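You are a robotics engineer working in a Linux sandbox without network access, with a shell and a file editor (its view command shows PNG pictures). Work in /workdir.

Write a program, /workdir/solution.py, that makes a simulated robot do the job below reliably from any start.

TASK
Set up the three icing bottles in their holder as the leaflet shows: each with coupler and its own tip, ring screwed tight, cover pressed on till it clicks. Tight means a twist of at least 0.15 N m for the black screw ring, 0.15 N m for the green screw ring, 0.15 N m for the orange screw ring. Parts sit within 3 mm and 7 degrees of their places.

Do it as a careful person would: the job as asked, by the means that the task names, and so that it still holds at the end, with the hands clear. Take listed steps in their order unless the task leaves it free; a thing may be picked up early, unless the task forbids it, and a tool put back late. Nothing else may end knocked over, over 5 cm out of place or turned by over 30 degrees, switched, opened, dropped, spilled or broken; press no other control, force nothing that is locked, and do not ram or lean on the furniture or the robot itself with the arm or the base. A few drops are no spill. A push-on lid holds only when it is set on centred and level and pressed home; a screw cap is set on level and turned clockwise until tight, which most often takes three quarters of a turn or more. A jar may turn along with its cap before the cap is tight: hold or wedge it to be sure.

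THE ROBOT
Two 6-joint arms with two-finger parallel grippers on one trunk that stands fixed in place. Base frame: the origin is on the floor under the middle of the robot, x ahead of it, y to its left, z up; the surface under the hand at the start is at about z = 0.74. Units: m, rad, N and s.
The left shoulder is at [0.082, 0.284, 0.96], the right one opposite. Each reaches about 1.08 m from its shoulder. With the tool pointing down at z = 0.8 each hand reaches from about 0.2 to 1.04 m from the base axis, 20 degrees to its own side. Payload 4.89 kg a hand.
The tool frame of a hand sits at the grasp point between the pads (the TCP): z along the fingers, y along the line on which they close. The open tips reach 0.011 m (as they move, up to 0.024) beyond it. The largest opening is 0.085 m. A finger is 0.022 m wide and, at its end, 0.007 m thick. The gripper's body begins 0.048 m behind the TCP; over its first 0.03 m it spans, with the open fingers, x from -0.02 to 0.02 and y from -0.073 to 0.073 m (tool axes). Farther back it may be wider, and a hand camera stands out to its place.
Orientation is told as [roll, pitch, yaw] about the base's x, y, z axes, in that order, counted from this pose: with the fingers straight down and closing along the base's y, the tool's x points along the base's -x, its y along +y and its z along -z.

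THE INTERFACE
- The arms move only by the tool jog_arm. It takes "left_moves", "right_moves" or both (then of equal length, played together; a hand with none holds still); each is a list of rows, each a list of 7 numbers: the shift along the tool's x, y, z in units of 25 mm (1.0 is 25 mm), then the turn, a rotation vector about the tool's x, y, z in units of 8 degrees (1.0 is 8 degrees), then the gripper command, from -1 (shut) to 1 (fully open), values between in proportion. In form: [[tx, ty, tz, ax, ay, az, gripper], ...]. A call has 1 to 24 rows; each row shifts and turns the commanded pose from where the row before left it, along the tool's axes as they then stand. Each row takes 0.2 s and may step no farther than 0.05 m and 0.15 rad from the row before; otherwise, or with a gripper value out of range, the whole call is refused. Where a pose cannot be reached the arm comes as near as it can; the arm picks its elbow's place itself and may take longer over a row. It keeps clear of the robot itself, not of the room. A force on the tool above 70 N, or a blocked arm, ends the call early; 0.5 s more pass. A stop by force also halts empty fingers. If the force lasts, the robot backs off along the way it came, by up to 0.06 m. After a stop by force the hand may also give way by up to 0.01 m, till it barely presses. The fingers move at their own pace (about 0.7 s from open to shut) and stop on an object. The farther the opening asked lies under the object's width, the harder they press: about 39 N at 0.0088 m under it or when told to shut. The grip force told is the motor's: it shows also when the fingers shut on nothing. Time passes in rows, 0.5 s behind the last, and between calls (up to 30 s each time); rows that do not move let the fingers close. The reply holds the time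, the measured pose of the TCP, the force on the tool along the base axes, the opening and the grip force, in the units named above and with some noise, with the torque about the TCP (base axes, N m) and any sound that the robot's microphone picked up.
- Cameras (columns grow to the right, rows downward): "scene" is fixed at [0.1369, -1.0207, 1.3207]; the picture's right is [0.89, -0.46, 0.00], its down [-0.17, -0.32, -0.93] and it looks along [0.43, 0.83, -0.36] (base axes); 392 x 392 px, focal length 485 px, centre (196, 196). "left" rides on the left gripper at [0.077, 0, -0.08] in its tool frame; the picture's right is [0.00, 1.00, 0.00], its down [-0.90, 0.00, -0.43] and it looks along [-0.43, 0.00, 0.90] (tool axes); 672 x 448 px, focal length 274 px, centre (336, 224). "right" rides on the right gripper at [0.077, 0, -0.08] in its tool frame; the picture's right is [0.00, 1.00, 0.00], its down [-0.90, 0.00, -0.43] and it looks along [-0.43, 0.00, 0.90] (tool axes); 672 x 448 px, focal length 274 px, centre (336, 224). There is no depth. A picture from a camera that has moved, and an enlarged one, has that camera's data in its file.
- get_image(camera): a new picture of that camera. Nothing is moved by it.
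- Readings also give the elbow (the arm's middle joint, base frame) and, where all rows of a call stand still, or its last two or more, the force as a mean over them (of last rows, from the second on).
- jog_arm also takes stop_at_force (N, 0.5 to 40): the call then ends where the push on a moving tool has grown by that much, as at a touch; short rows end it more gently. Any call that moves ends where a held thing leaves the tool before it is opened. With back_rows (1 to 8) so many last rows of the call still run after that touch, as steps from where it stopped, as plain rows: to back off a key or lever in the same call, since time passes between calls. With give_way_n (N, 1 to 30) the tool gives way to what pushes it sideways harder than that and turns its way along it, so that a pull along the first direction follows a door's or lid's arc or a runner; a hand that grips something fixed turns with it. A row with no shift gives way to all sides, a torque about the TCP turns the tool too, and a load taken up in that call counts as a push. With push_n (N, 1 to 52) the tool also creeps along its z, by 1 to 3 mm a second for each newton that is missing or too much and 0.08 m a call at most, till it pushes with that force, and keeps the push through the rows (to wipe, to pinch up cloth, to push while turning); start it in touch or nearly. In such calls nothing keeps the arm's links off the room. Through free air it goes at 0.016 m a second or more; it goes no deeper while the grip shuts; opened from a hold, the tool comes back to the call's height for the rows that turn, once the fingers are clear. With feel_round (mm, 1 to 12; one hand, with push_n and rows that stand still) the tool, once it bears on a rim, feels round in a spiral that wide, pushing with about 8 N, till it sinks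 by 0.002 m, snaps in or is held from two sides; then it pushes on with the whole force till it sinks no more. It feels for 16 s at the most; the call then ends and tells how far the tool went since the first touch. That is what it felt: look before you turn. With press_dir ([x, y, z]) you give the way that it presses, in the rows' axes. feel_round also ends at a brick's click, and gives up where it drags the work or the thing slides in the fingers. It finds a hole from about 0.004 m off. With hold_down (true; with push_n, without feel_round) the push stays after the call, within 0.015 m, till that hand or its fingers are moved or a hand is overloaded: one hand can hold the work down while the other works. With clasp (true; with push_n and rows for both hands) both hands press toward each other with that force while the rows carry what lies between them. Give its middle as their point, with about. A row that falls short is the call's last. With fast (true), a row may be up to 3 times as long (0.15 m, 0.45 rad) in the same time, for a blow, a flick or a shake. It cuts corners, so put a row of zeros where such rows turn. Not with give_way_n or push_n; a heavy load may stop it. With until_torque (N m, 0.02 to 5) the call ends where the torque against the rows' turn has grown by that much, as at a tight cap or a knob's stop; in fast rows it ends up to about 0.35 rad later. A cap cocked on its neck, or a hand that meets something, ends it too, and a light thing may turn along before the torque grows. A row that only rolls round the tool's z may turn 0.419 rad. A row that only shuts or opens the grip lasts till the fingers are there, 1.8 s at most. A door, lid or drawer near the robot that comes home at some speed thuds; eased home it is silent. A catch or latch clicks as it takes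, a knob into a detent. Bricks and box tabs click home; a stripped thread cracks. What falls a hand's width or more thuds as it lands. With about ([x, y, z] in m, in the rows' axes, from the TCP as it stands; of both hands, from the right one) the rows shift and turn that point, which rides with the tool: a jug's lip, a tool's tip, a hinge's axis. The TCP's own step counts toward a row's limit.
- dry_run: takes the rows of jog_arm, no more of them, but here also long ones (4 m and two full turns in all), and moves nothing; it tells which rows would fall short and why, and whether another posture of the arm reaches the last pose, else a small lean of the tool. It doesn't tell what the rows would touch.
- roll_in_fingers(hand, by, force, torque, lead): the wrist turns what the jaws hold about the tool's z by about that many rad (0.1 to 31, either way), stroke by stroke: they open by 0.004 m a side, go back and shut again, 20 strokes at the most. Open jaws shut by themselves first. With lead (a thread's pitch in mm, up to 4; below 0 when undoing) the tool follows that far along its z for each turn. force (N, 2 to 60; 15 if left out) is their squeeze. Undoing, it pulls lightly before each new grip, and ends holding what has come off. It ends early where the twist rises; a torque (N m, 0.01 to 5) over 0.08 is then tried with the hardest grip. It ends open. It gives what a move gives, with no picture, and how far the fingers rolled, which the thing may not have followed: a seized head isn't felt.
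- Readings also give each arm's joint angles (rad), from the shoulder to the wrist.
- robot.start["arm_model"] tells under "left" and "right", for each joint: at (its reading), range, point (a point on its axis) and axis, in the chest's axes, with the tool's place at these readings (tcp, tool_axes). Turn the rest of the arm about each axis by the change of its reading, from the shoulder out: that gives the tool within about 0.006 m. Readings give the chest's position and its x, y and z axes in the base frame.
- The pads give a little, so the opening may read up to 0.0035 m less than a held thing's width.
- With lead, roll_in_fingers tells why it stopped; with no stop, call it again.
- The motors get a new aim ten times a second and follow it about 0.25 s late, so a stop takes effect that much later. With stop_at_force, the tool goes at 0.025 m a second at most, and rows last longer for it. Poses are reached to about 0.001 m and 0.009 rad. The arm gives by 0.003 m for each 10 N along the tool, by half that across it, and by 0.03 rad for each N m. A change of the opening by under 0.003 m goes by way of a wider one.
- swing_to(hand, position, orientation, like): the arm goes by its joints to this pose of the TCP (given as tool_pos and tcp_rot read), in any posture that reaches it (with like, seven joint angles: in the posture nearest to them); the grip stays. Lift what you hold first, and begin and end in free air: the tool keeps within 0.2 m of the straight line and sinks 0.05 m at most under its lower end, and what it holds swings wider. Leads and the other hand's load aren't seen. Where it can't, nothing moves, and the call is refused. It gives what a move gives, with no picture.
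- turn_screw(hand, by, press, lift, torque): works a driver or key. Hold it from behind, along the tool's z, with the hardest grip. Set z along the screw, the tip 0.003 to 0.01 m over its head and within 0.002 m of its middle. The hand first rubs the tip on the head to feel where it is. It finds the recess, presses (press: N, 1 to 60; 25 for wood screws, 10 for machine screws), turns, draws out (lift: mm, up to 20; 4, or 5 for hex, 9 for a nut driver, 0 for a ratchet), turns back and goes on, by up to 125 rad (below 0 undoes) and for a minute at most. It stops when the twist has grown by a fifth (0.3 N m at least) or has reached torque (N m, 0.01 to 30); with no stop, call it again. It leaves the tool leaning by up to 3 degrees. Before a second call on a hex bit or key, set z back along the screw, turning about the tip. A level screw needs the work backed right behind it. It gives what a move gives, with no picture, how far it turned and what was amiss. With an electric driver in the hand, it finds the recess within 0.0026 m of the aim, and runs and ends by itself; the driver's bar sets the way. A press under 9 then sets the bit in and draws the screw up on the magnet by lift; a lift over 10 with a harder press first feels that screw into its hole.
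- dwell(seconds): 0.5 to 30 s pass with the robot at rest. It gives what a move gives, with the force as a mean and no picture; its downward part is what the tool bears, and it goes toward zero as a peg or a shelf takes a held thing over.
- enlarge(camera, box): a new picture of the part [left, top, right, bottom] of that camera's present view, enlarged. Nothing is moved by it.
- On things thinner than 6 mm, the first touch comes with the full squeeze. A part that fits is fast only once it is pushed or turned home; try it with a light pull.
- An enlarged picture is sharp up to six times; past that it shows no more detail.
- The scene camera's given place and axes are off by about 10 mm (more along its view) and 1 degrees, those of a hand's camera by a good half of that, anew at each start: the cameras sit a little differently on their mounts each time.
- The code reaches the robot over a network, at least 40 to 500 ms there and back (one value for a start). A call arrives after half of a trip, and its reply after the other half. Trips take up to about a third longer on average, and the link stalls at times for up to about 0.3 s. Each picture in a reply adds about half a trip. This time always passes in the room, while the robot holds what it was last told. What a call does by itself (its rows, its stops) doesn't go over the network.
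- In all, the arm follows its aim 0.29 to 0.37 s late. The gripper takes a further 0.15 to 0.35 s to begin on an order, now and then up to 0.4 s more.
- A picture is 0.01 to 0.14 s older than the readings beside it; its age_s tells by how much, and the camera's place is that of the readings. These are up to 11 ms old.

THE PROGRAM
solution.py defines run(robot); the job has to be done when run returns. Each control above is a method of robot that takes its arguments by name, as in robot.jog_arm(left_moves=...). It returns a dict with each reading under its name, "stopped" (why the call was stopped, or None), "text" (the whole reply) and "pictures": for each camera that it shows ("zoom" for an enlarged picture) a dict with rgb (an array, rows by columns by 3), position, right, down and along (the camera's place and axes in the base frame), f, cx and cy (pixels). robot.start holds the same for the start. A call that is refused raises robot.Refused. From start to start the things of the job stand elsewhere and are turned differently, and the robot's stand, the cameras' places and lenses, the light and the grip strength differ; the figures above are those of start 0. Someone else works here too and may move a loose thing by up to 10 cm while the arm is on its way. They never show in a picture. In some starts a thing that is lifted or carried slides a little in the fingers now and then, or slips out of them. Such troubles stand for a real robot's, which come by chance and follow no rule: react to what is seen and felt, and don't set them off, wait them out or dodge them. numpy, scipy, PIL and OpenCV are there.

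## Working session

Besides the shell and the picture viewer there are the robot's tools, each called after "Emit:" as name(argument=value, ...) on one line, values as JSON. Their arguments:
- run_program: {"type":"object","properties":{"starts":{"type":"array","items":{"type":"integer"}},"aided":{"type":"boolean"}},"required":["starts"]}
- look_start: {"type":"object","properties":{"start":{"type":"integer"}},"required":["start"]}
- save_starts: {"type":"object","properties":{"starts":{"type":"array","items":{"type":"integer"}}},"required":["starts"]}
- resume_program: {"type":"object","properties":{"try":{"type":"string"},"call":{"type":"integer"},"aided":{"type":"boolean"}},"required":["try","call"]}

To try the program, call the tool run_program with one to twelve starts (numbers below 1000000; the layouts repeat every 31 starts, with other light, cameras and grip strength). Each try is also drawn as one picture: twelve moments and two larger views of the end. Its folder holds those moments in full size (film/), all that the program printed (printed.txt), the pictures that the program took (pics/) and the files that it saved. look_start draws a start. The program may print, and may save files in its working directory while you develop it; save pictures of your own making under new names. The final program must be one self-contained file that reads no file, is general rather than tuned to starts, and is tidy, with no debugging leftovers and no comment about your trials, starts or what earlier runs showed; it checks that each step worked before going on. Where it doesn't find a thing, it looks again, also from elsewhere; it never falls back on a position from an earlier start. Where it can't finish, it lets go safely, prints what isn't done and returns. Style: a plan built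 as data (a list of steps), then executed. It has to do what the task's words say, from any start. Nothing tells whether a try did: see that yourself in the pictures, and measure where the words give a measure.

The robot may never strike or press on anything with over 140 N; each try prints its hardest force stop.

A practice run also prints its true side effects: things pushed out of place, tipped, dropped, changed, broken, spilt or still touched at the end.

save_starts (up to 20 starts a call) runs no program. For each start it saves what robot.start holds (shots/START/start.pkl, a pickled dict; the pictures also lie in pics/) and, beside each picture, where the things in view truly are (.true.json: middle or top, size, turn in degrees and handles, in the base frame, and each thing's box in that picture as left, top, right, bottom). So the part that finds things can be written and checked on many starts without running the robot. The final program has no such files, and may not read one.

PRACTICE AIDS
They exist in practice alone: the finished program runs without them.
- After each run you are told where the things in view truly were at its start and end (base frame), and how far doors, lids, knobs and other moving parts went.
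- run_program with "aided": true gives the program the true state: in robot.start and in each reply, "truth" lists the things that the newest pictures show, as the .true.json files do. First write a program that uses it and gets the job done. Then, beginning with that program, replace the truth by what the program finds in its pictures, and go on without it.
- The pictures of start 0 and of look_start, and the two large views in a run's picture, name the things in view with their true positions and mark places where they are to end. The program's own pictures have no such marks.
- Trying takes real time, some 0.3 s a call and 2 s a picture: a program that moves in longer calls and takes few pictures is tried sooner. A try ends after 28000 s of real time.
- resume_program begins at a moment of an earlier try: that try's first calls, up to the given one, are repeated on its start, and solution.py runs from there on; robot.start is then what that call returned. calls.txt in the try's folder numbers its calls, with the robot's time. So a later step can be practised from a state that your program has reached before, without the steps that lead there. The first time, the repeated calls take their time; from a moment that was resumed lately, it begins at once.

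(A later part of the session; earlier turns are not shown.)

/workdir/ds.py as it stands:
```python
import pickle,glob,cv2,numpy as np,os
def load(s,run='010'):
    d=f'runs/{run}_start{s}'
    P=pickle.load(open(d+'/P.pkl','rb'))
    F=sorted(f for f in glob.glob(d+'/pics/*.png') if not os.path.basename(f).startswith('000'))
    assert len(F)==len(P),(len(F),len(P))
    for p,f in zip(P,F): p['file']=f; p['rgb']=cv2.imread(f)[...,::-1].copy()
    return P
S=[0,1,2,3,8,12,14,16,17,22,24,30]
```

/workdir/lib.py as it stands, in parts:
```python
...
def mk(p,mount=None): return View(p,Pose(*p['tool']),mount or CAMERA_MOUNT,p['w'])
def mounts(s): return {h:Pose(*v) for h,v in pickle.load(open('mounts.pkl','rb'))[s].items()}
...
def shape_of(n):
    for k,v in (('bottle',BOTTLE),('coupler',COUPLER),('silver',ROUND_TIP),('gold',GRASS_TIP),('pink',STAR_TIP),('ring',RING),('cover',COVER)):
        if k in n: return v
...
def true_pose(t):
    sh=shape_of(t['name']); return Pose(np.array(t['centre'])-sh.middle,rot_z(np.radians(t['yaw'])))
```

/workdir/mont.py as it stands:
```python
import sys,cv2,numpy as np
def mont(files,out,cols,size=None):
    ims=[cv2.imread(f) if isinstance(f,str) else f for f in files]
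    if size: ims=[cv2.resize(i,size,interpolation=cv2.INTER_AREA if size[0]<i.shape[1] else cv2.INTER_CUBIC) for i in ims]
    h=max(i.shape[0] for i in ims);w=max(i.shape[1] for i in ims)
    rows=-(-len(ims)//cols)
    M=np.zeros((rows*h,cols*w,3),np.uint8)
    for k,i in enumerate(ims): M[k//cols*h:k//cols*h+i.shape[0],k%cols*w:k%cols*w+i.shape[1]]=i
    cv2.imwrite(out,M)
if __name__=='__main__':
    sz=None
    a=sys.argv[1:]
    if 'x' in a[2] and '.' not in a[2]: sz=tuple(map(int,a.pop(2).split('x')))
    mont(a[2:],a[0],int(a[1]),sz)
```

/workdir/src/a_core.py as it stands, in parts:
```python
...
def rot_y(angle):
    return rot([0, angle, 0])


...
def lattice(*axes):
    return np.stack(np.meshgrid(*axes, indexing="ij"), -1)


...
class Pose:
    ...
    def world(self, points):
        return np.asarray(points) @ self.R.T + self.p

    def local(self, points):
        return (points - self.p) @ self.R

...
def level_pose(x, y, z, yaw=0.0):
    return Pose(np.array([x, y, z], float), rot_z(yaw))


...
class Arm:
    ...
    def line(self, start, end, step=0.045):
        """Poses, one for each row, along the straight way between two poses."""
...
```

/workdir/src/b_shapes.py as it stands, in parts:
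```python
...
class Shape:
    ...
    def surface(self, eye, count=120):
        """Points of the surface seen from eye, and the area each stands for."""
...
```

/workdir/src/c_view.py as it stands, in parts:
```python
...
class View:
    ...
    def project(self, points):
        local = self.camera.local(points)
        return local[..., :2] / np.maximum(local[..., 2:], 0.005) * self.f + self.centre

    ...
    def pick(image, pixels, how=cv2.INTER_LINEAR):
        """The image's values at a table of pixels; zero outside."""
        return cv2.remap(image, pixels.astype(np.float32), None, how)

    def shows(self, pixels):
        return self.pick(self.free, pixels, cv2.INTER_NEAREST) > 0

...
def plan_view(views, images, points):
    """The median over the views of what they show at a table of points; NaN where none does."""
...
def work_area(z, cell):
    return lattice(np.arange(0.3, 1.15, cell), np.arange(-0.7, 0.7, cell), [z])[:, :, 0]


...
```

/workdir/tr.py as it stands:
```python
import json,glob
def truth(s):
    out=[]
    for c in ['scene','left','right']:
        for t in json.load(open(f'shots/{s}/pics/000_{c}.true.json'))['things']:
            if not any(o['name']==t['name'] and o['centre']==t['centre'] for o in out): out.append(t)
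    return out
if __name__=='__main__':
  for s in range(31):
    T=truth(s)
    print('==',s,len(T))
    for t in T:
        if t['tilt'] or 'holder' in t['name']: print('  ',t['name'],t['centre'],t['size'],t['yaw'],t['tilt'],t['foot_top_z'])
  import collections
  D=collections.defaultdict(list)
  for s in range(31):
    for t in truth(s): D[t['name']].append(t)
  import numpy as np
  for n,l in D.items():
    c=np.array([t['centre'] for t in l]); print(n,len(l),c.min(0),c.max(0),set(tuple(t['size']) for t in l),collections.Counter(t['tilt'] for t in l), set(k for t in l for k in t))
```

View /workdir/v/a.png

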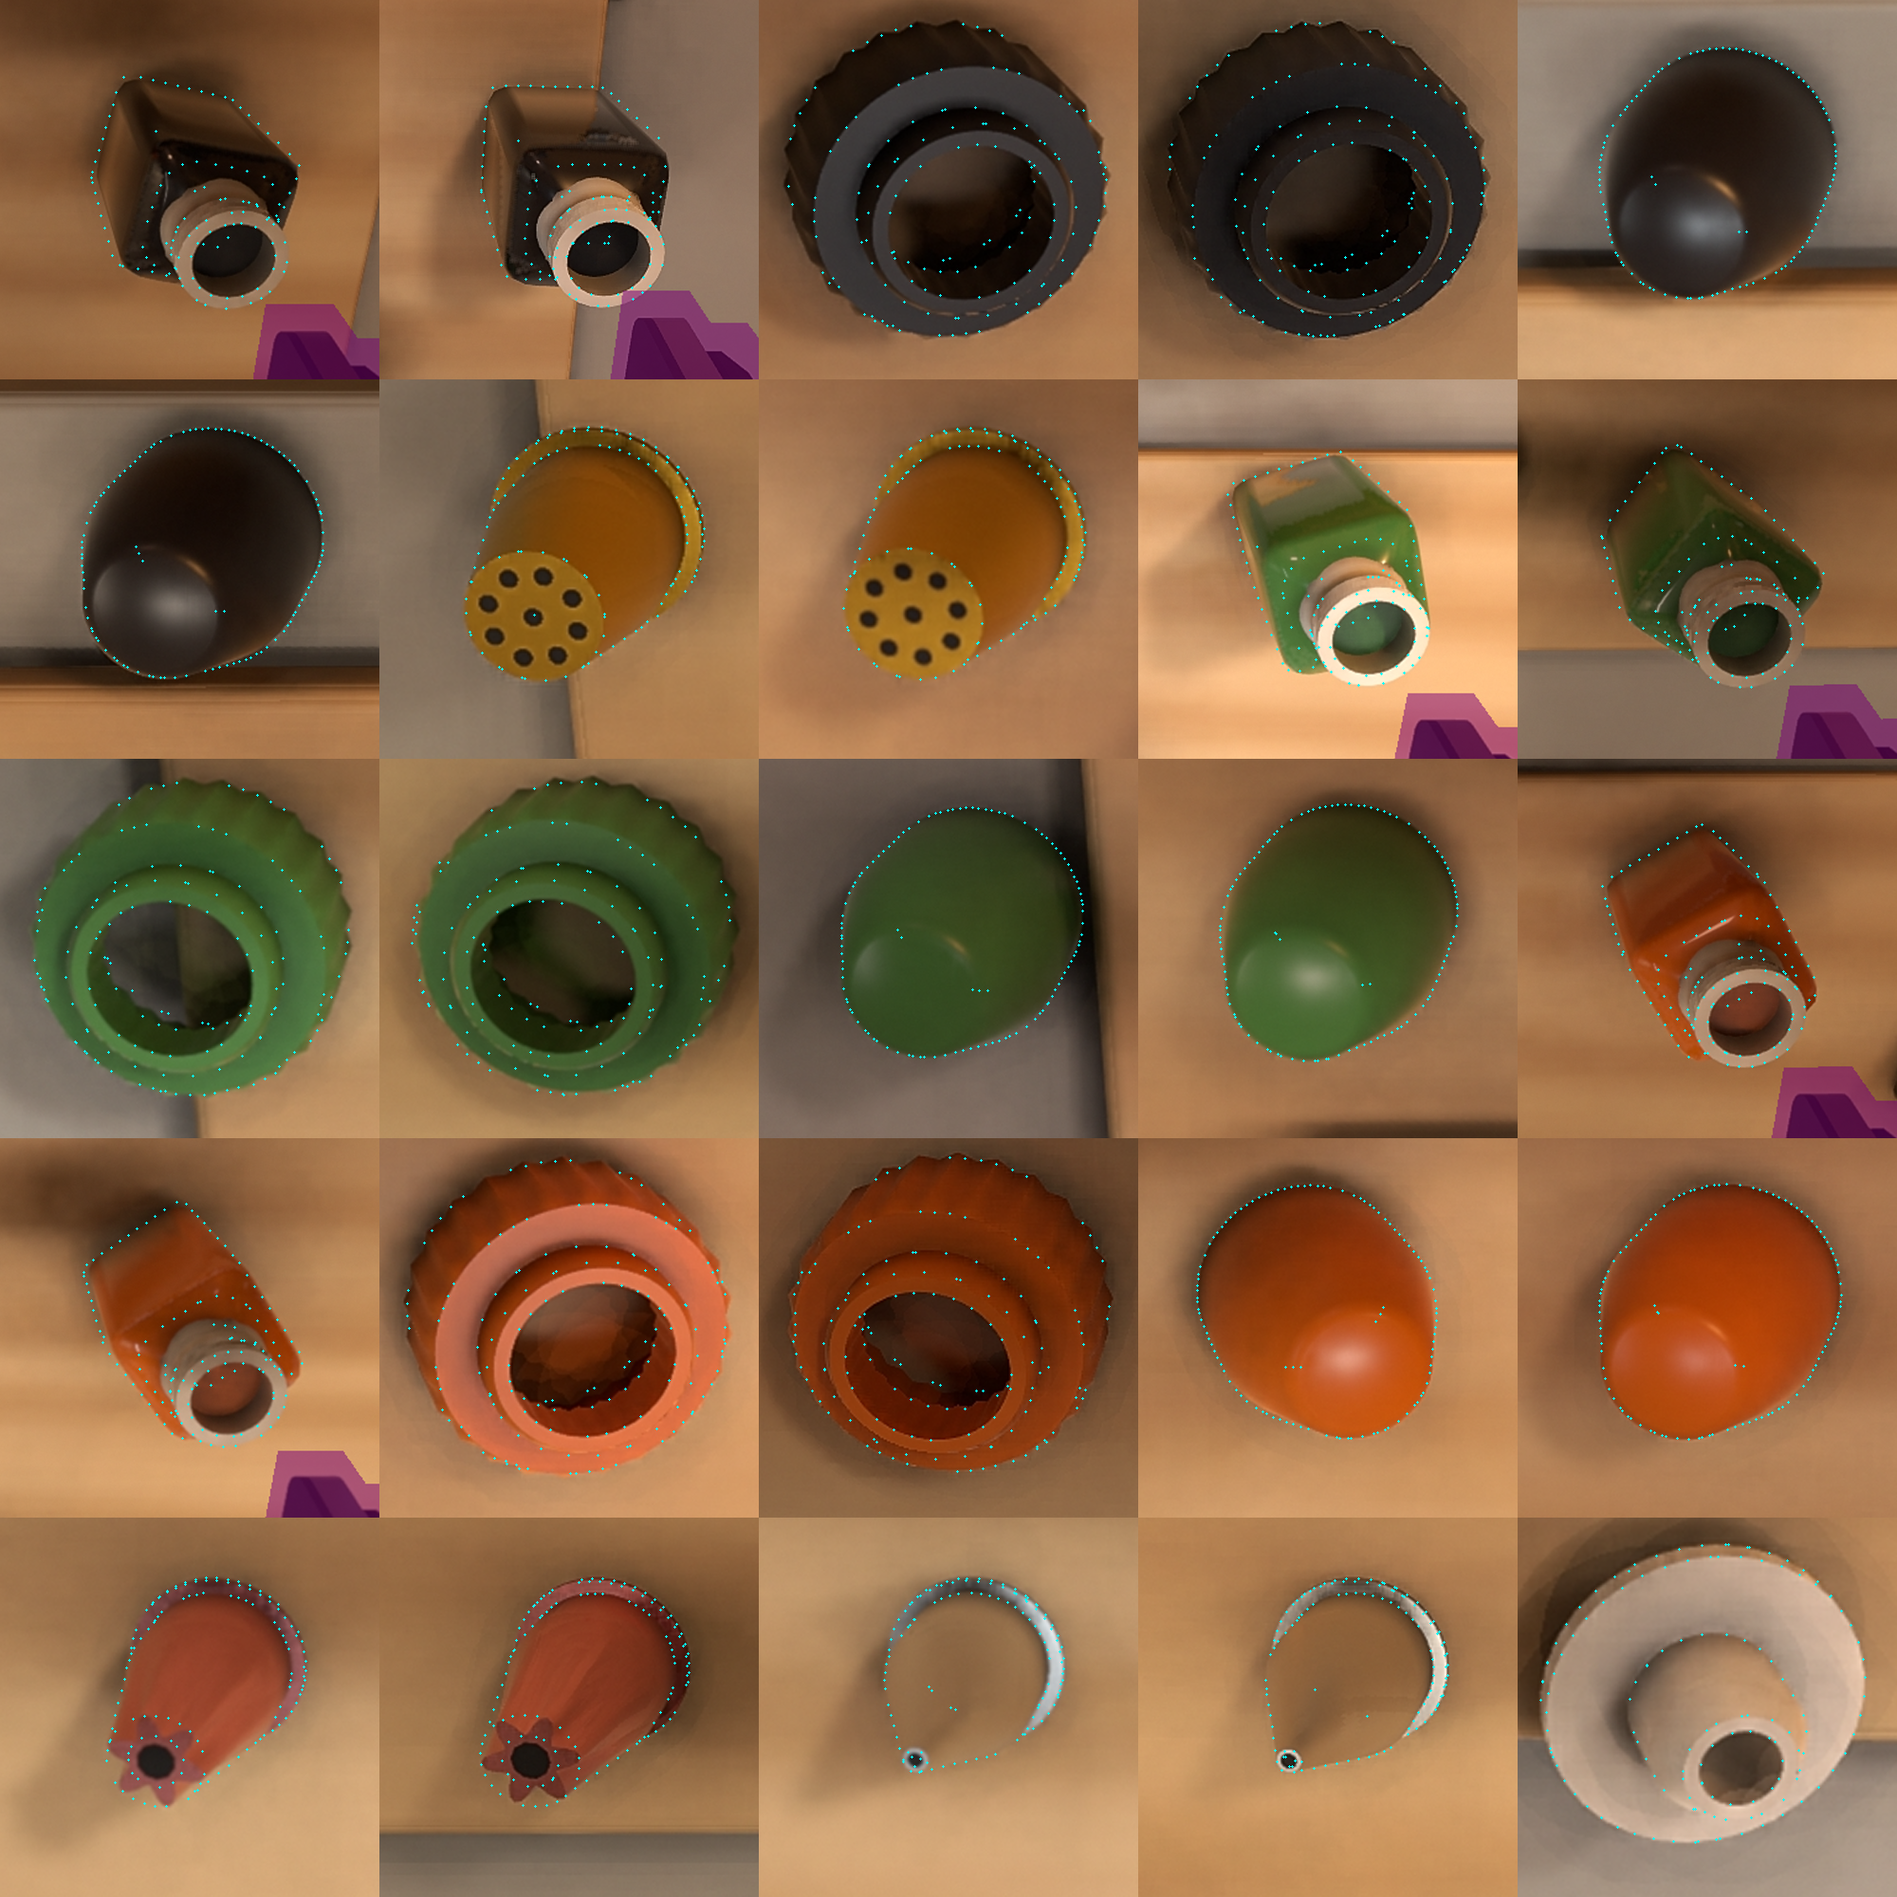

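```bash
cd /workdir && cat > t.py <<'E'
from lib import *
import collections
D=collections.defaultdict(list)
BO={0:(.725,.065),1:(.63,-.095),2:(.78,.065),3:(.58,.005),8:(.68,.11),12:(.645,.06),14:(.73,-.035),16:(.635,.11),17:(.72,.07),22:(.635,.11),24:(.78,.06),30:(.785,0)}
rs=np.random.RandomState(0)
for s in S:
    P=load(s); M=mounts(s)
    for h in ('left','right'):
        V=[mk(p,M[h]) for p in P if p['kind']=='survey' and p['hand']==h]
        def cols(v,pts):
            u=v.project(pts)[None]; return v.pick(v.smooth,u)[v.shows(u)]
        wood=np.c_[BO[s]+rs.uniform(-1,1,(60,2))*[.15,.37],np.full(60,.752)]
        tab=np.c_[BO[s]+rs.uniform(-1,1,(60,2))*[.18,.05]+np.outer(rs.choice([-1,1],60),[0,.47]),np.full(60,.74)]
        hol=M['holder'].world(np.c_[rs.uniform(-.12,.12,20),np.full(20,.034),np.zeros(20)])
        W=np.log(np.vstack([cols(v,hol) for v in V])+8); w=np.median(W-W[:,1:2],0)
        W=np.log(np.vstack([cols(v,wood) for v in V])+8); w2=np.median(W-W[:,1:2],0)
        W=np.log(np.vstack([cols(v,tab) for v in V])+8); w3=np.median(W-W[:,1:2],0)
        print(s,h,w,w2-w,w3-w)
        for v in V:
            ref=np.median(np.log(cols(v,wood)+8),0) if len(cols(v,wood))>3 else None
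            if ref is None: continue
            add=lambda n,pts:D[n].append(np.log(cols(v,pts)+8)-w-ref[1])
            add('wood',wood);add('table',tab);add('holder',hol)
            for t in truth(s)[1:]:
                if t['tilt']: continue
                sh=shape_of(t['name']); p=true_pose(t); X=sh.surface(p.local(v.camera.p),30)[0]; X=X[X[:,2]<.07]
                add(t['name'],p.world(X))
ims=[]
for n in sorted(D):
    x=np.vstack(D[n]); a=x[:,0]-x[:,1]; b=x[:,1]-x[:,2]; l=x.max(1)
    for (u,v,r) in ((a,b,(-1,2,-.5,2.5)),(np.hypot(a,b),l,(-.5,2.5,-2.3,.7))):
        H=np.histogram2d(v,u,100,[r[2:],r[:2]])[0][::-1]; im=cv2.resize(cv2.applyColorMap(np.uint8(np.sqrt(H/H.max())*255),cv2.COLORMAP_INFERNO),(300,300),interpolation=0)
        for g in np.arange(-2,2.6,.5):
            c=(90,90,90) if g else (200,200,200); cv2.line(im,(int((g-r[0])*100),0),(int((g-r[0])*100),300),c); cv2.line(im,(0,int((r[3]-g)*100)),(300,int((r[3]-g)*100)),c)
        cv2.putText(im,n,(5,15),0,.55,(255,255,255)); ims.append(im)
mont(ims,'v/a.png',6)
E
python3 t.py
```

```text
0 left [ 0.11  0.   -0.1 ] [ 0.17  0.   -0.26] [ 0.09  0.   -0.1 ]
0 right [ 0.09  0.   -0.1 ] [ 0.15  0.   -0.23] [ 0.02  0.   -0.01]
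1 left [ 0.18  0.   -0.17] [ 0.17  0.   -0.26] [ 0.05  0.   -0.07]
1 right [ 0.15  0.   -0.17] [ 0.14  0.   -0.25] [-0.02  0.   -0.01]
2 left [ 0.15  0.   -0.11] [ 0.19  0.   -0.28] [ 0.08  0.   -0.09]
2 right [ 0.16  0.   -0.13] [ 0.15  0.   -0.25] [-0.    0.   -0.01]
3 left [ 0.15  0.   -0.14] [ 0.15  0.   -0.26] [ 0.06  0.   -0.07]
3 right [ 0.15  0.   -0.1 ] [ 0.14  0.   -0.24] [ 0.01  0.   -0.01]
8 left [ 0.15  0.   -0.1 ] [ 0.17  0.   -0.26] [ 0.06  0.   -0.07]
8 right [ 0.2   0.   -0.14] [ 0.14  0.   -0.24] [-0.01  0.    0.01]
12 left [ 0.18  0.   -0.15] [ 0.15  0.   -0.25] [ 0.05  0.   -0.07]
12 right [ 0.09  0.   -0.13] [ 0.2   0.   -0.24] [ 0.05  0.   -0.01]
14 left [ 0.17  0.   -0.17] [ 0.12  0.   -0.23] [ 0.03  0.   -0.04]
14 right [ 0.14  0.   -0.16] [ 0.12  0.   -0.24] [-0.03  0.    0.01]
16 left [ 0.15  0.   -0.13] [ 0.16  0.   -0.26] [ 0.05  0.   -0.06]
16 right [ 0.18  0.   -0.15] [ 0.12  0.   -0.23] [-0.02  0.    0.01]
17 left [ 0.17  0.   -0.13] [ 0.14  0.   -0.24] [ 0.05  0.   -0.05]
17 right [ 0.16  0.   -0.13] [ 0.14  0.   -0.24] [-0.  0. -0.]
22 left [ 0.15  0.   -0.16] [ 0.14  0.   -0.26] [ 0.05  0.   -0.08]
22 right [ 0.08  0.   -0.15] [ 0.18  0.   -0.23] [0.04 0.   0.  ]
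24 left [ 0.15  0.   -0.17] [ 0.17  0.   -0.27] [ 0.06  0.   -0.07]
24 right [ 0.11  0.   -0.17] [ 0.15  0.   -0.25] [-0.01  0.   -0.  ]
30 left [ 0.12  0.   -0.13] [ 0.16  0.   -0.26] [ 0.06  0.   -0.09]
30 right [ 0.13  0.   -0.12] [ 0.14  0.   -0.25] [-0.02  0.    0.01]
```

View /workdir/v/a.png

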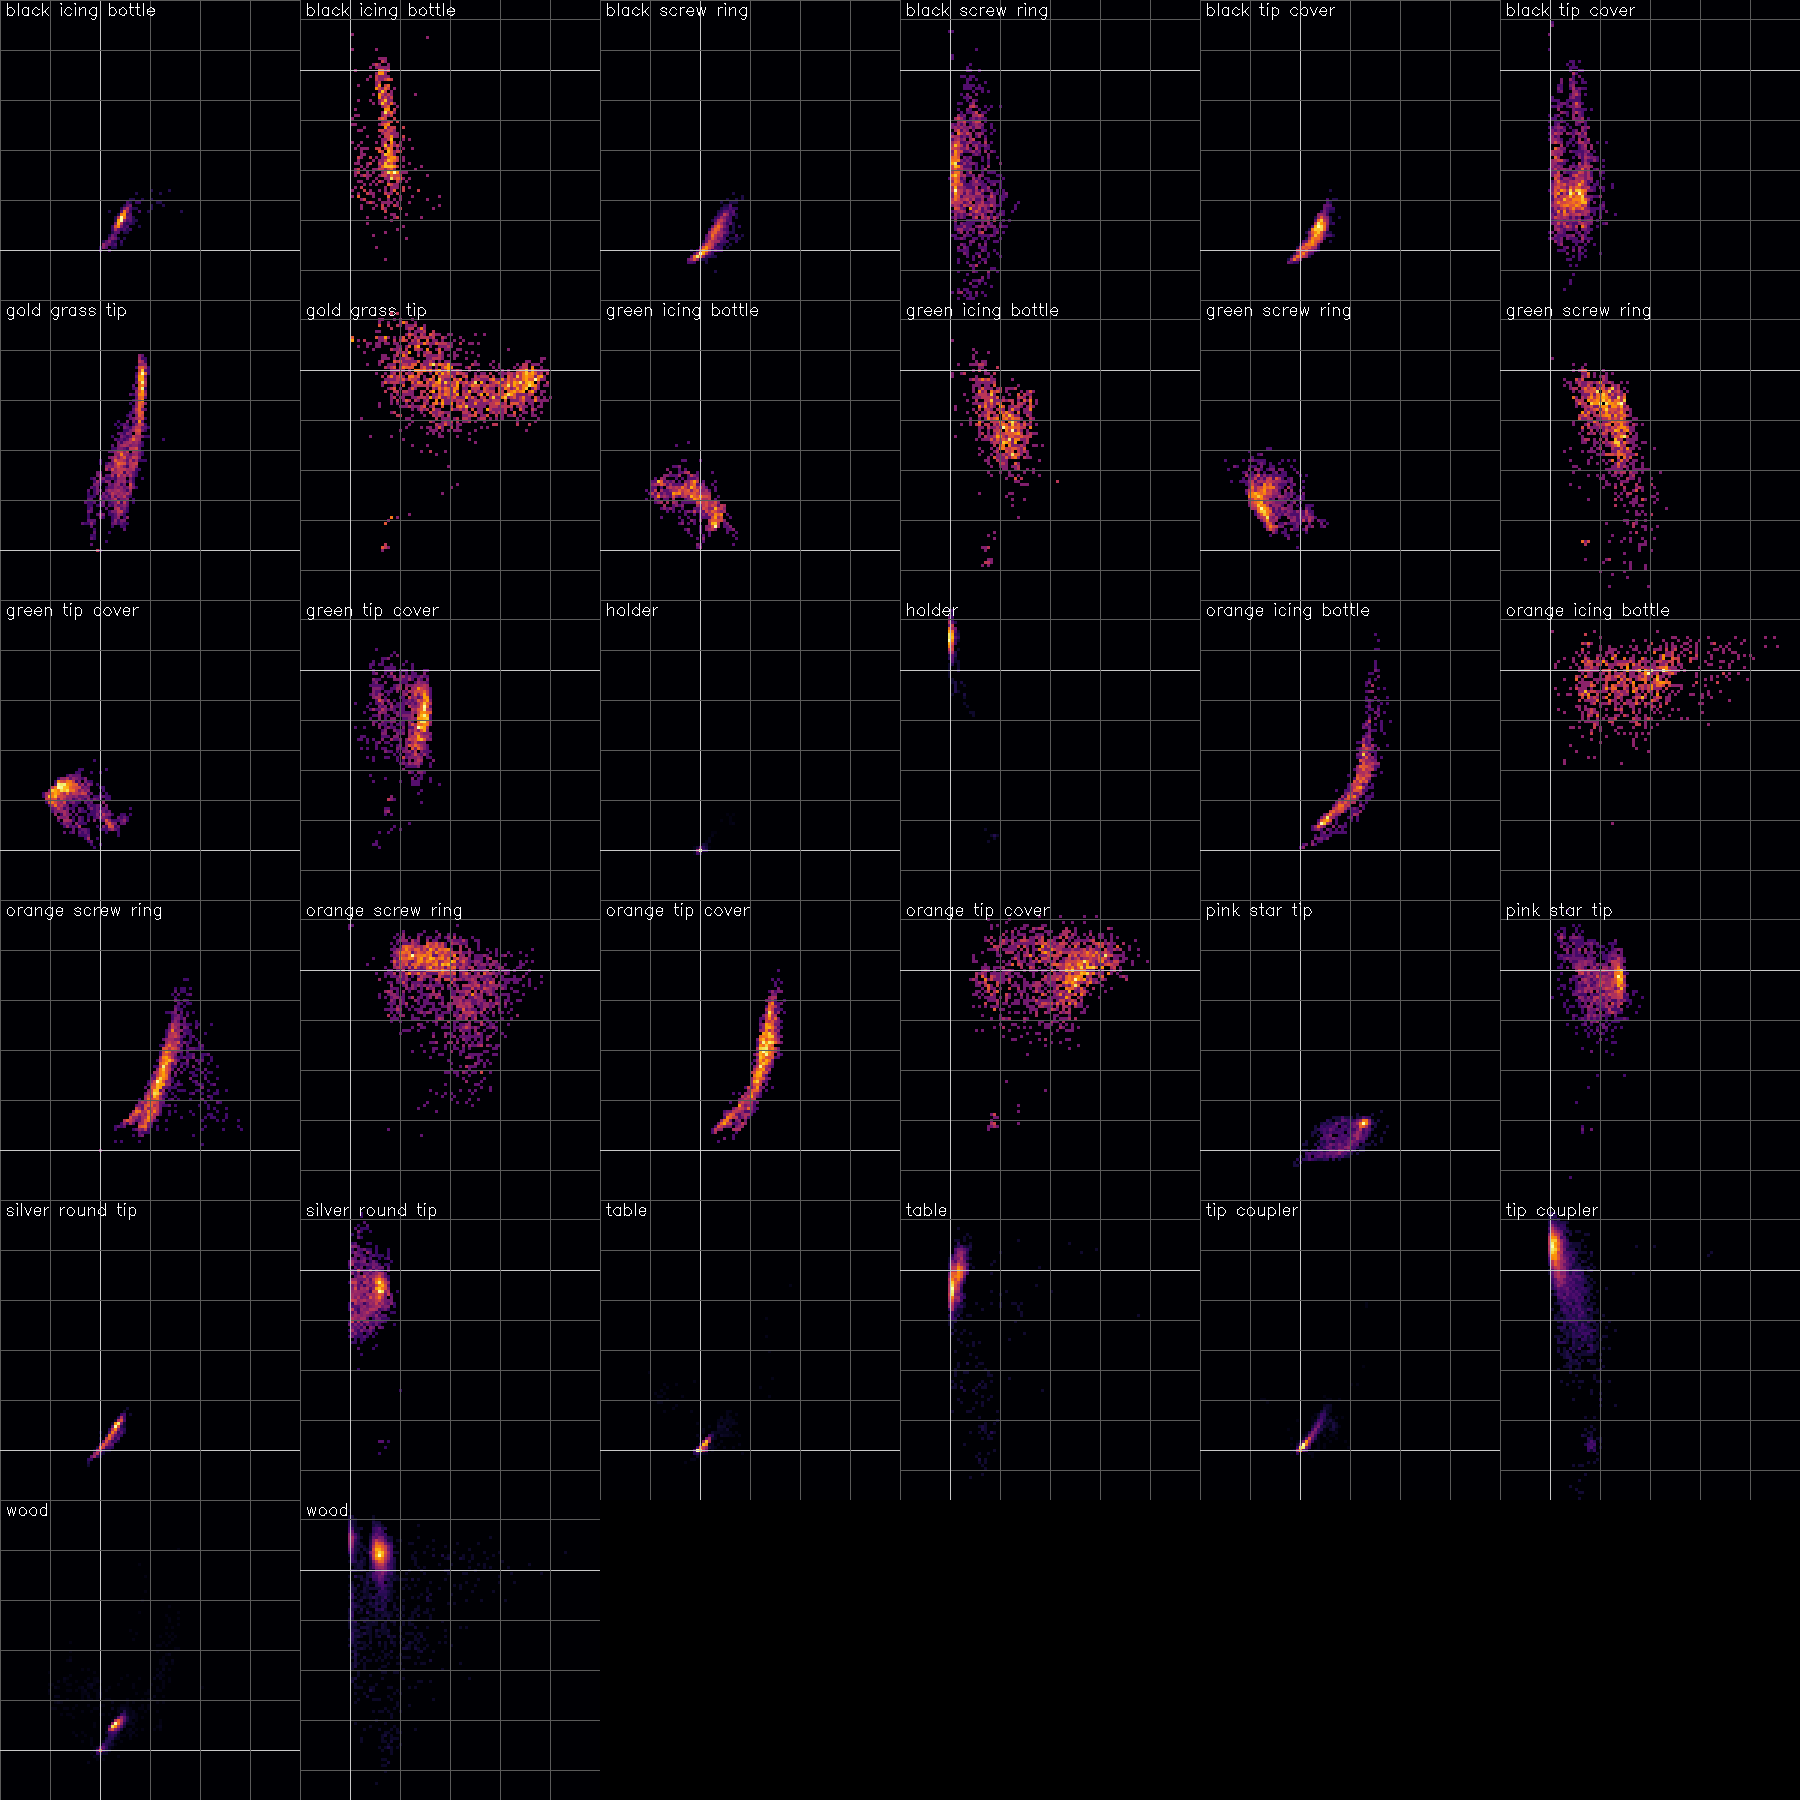

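```bash
cd /workdir && python3 -c "
from ds import *
from mont import mont
P=[p for p in load(2) if p['kind']=='cal']
Q=[p for p in load(0) if p['kind']=='cal']
mont([p['file'] for p in P[:3]+Q[:6]]+[cv2.resize(cv2.imread(f'shots/{s}/pics/000_scene.png')[60:321],(672,448),interpolation=2) for s in (0,2,3)],'v/a.png',3)
"
```

```text
(no output)
```

View /workdir/v/a.png

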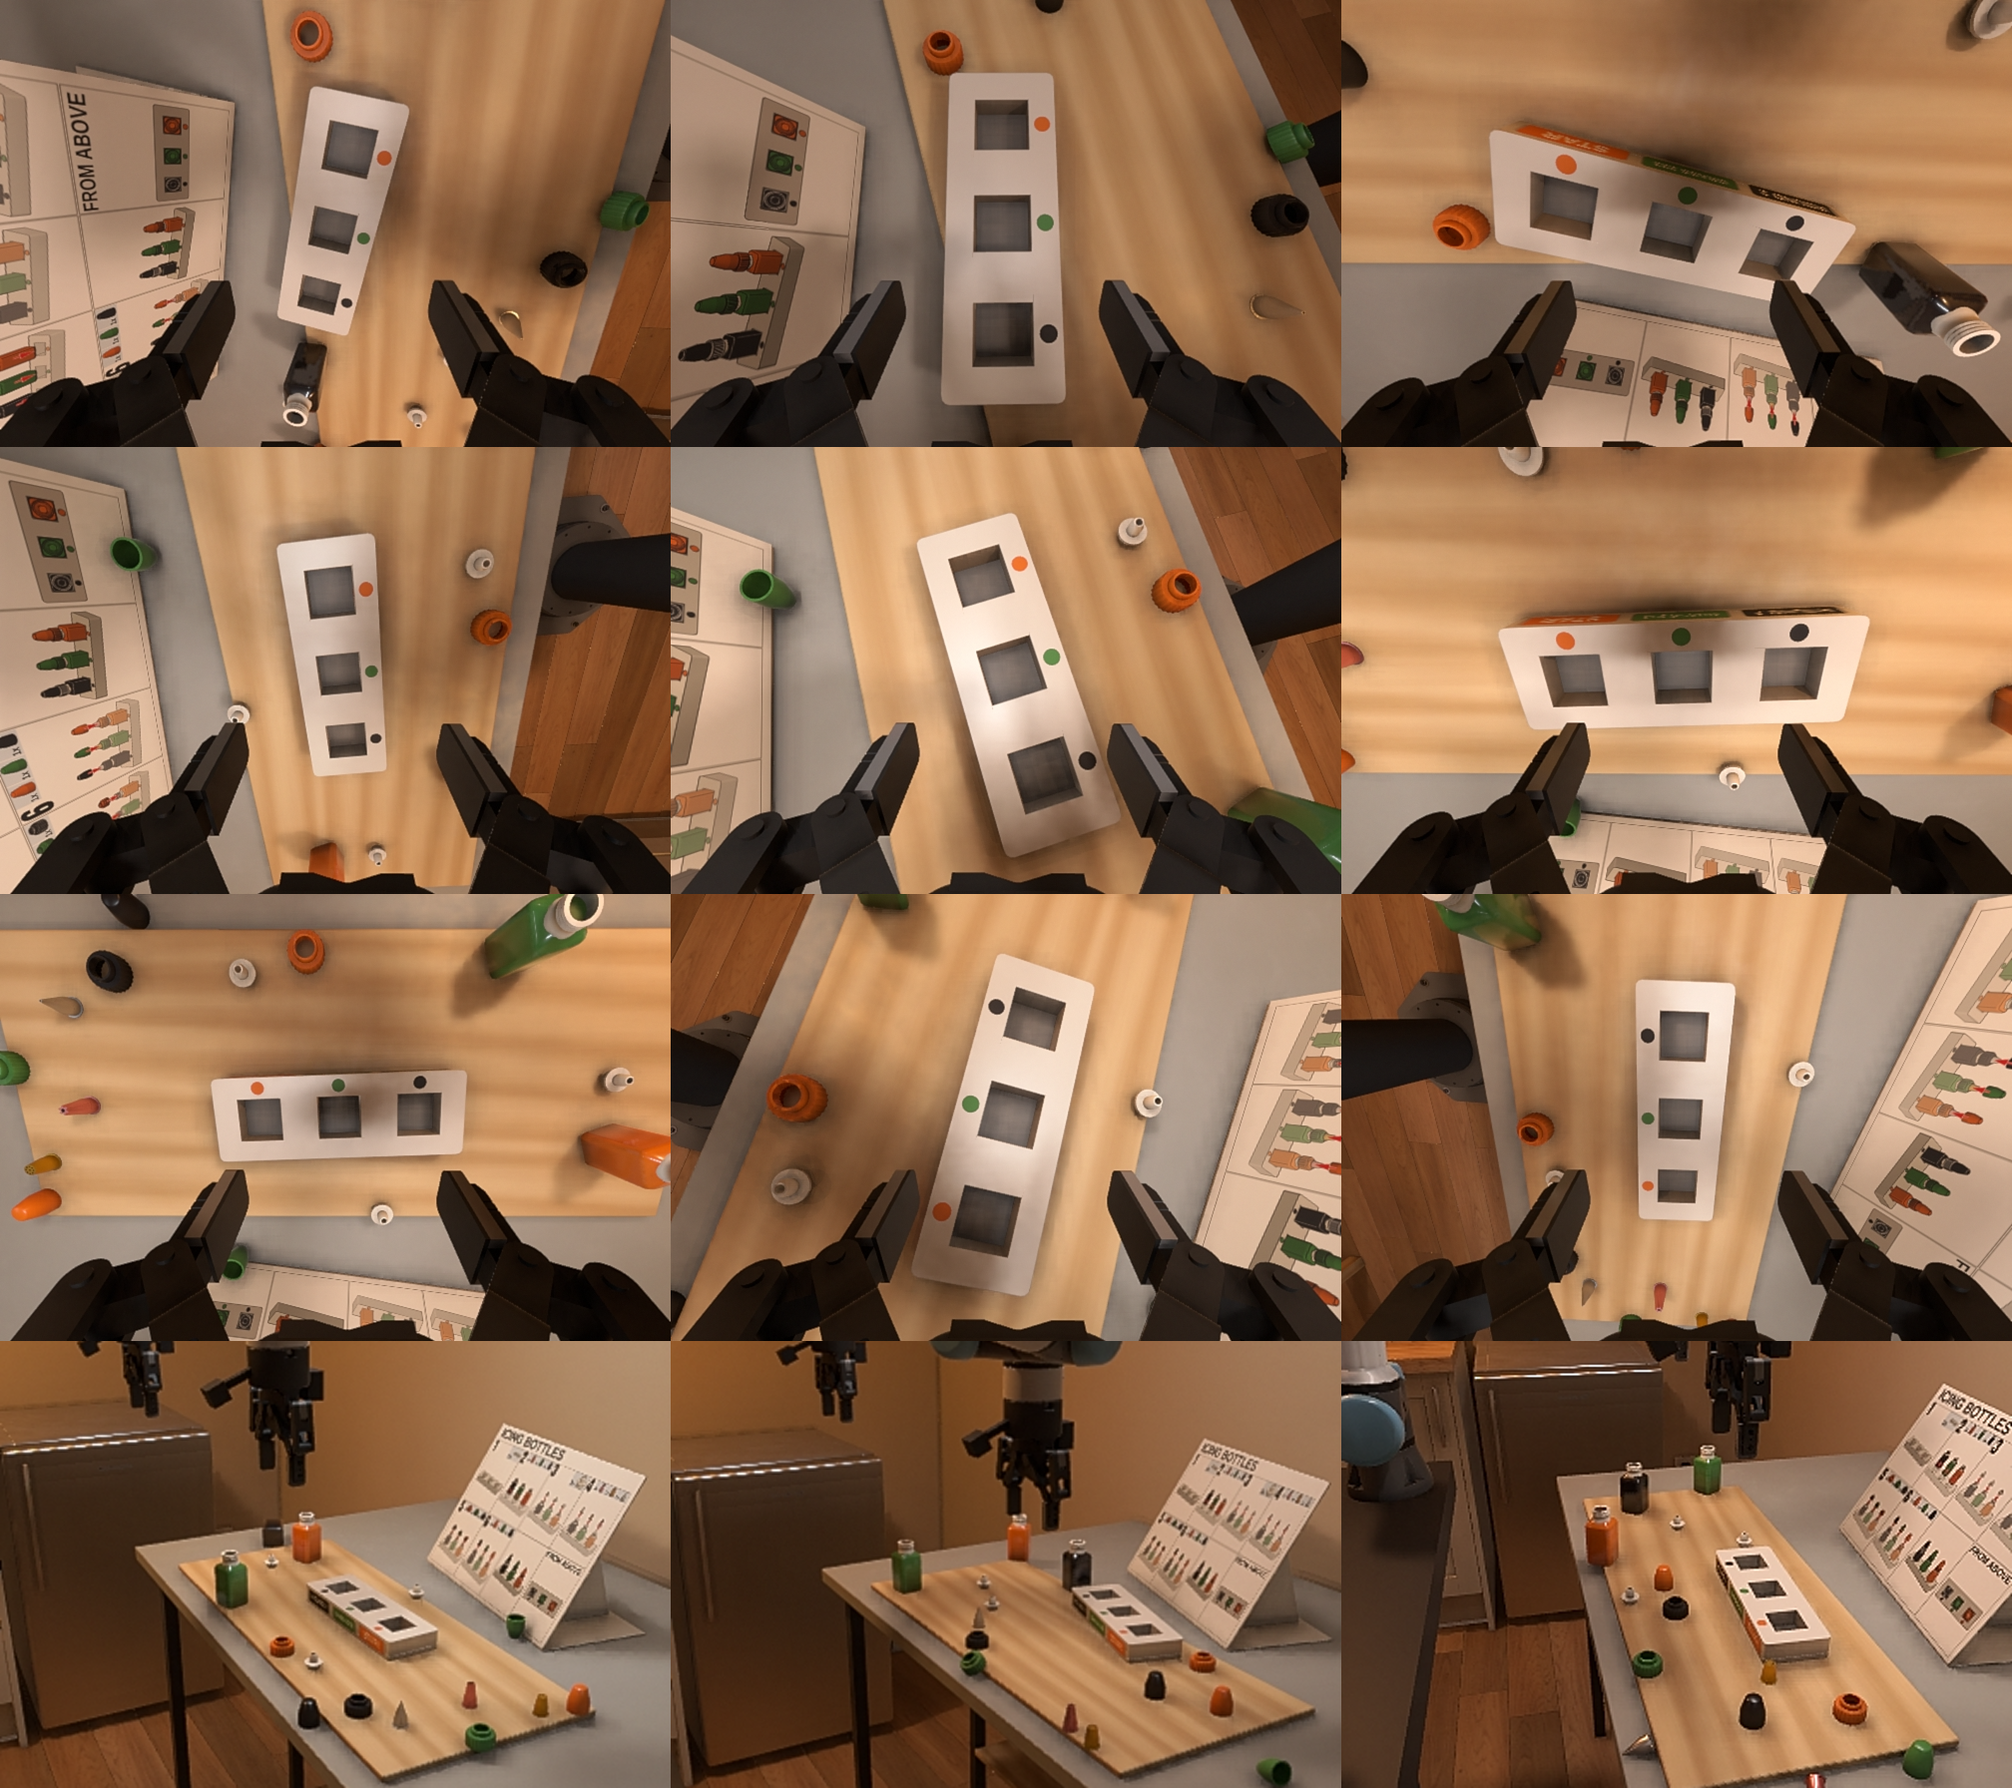

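```bash
cd /workdir && cat >> lib.py <<'E'
BO={0:(.725,.065),1:(.63,-.095),2:(.78,.065),3:(.58,.005),8:(.68,.11),12:(.645,.06),14:(.73,-.035),16:(.635,.11),17:(.72,.07),22:(.635,.11),24:(.78,.06),30:(.785,0)}
def wide(s,kinds=('first','cal','survey')):
    M=mounts(s); return [mk(p,M[p['hand']]) for p in load(s) if p['kind'] in kinds]
E
cat > t.py <<'E'
from lib import *
from scipy.optimize import minimize
ims=[];im2=[]
for s in S:
    V=wide(s); g=work_area(.752,.002)
    Y=plan_view(V,[np.log(v.smooth[...,0]+8)-np.log(v.smooth[...,2]+8) for v in V],g)
    i,j=int((BO[s][0]-.3)/.002),int((BO[s][1]+.7)/.002)
    px=np.gradient(np.nanmedian(Y[i-95:i+95,j-170:j+170],1)); py=np.gradient(np.nanmedian(Y[i-70:i+70,j-215:j+215],0))
    x0,x1,y0,y1=g[i-95+px.argmax(),0,0],g[i-95+px.argmin(),0,0],g[0,j-215+py.argmax(),1],g[0,j-215+py.argmin(),1]
    print(s,np.array([(x0+x1)/2,(y0+y1)/2,x1-x0,y1-y0])*1e3)
    g=work_area(.742,.003)
    ims.append(np.nan_to_num(np.dstack([plan_view(V,[v.smooth[...,c] for v in V],g) for c in (2,1,0)])).astype(np.uint8))
    if s in (0,2,17):
        def pl(x,c=.003,w=.15,h=(.02,.15)):
            F=level_pose(x[0],BO[s][1],.74,x[1])@Pose(np.zeros(3),rot_y(-x[2])); return F.world(lattice(np.arange(*h,c),np.arange(-w,w,c),[0])[:,:,0])
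        HP=[cv2.GaussianBlur(v.blue,(0,0),1.5)-cv2.GaussianBlur(v.blue,(0,0),8) for v in V]
        def f(x):
            G=pl(x); L=np.array([v.pick(h,v.project(G))*v.shows(v.project(G)) for v,h in zip(V,HP)]); return -(L.sum(0)**2).sum()/(L**2).sum()
        x0=min(([BO[s][0]+d,a,1.05] for d in np.arange(.2,.33,.015) for a in np.arange(-.3,.3,.1)),key=f)
        r=minimize(f,x0,method='Nelder-Mead',options=dict(maxfev=150,initial_simplex=np.r_[[x0],x0+np.diag([.01,.05,.05])])); print('   ',r.x[0]-BO[s][0],np.degrees(r.x[1:]))
        im2.append(np.nan_to_num(np.dstack([plan_view(V,[v.smooth[...,c] for v in V],pl(r.x,.001,.31,(-.05,.35))) for c in (2,1,0)])).astype(np.uint8))
mont(ims,'v/a.png',4); mont(im2,'v/b.png',3); mont(['v/a.png','v/b.png'],'v/a.png',1); cv2.imwrite('v/a.png',cv2.imread('v/a.png')[:1260])
E
python3 t.py
```

```text
0 [729.  58. 330. 780.]
    0.2550374575096547 [-9.2  56.87]
1 [630. -91. 328. 778.]
2 [779.  59. 330. 778.]
    0.2560312401136924 [-15.95  58.16]
3 [580.   9. 328. 778.]
8 [679. 108. 330. 780.]
12 [630.  59. 328. 778.]
14 [729. -41. 330. 778.]
16 [630. 107. 328. 778.]
17 [730.  58. 328. 776.]
    0.24542434106705358 [ 0.12 63.25]
22 [630. 107. 328. 778.]
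24 [779.  57. 330. 778.]
30 [780.   8. 328. 776.]
```

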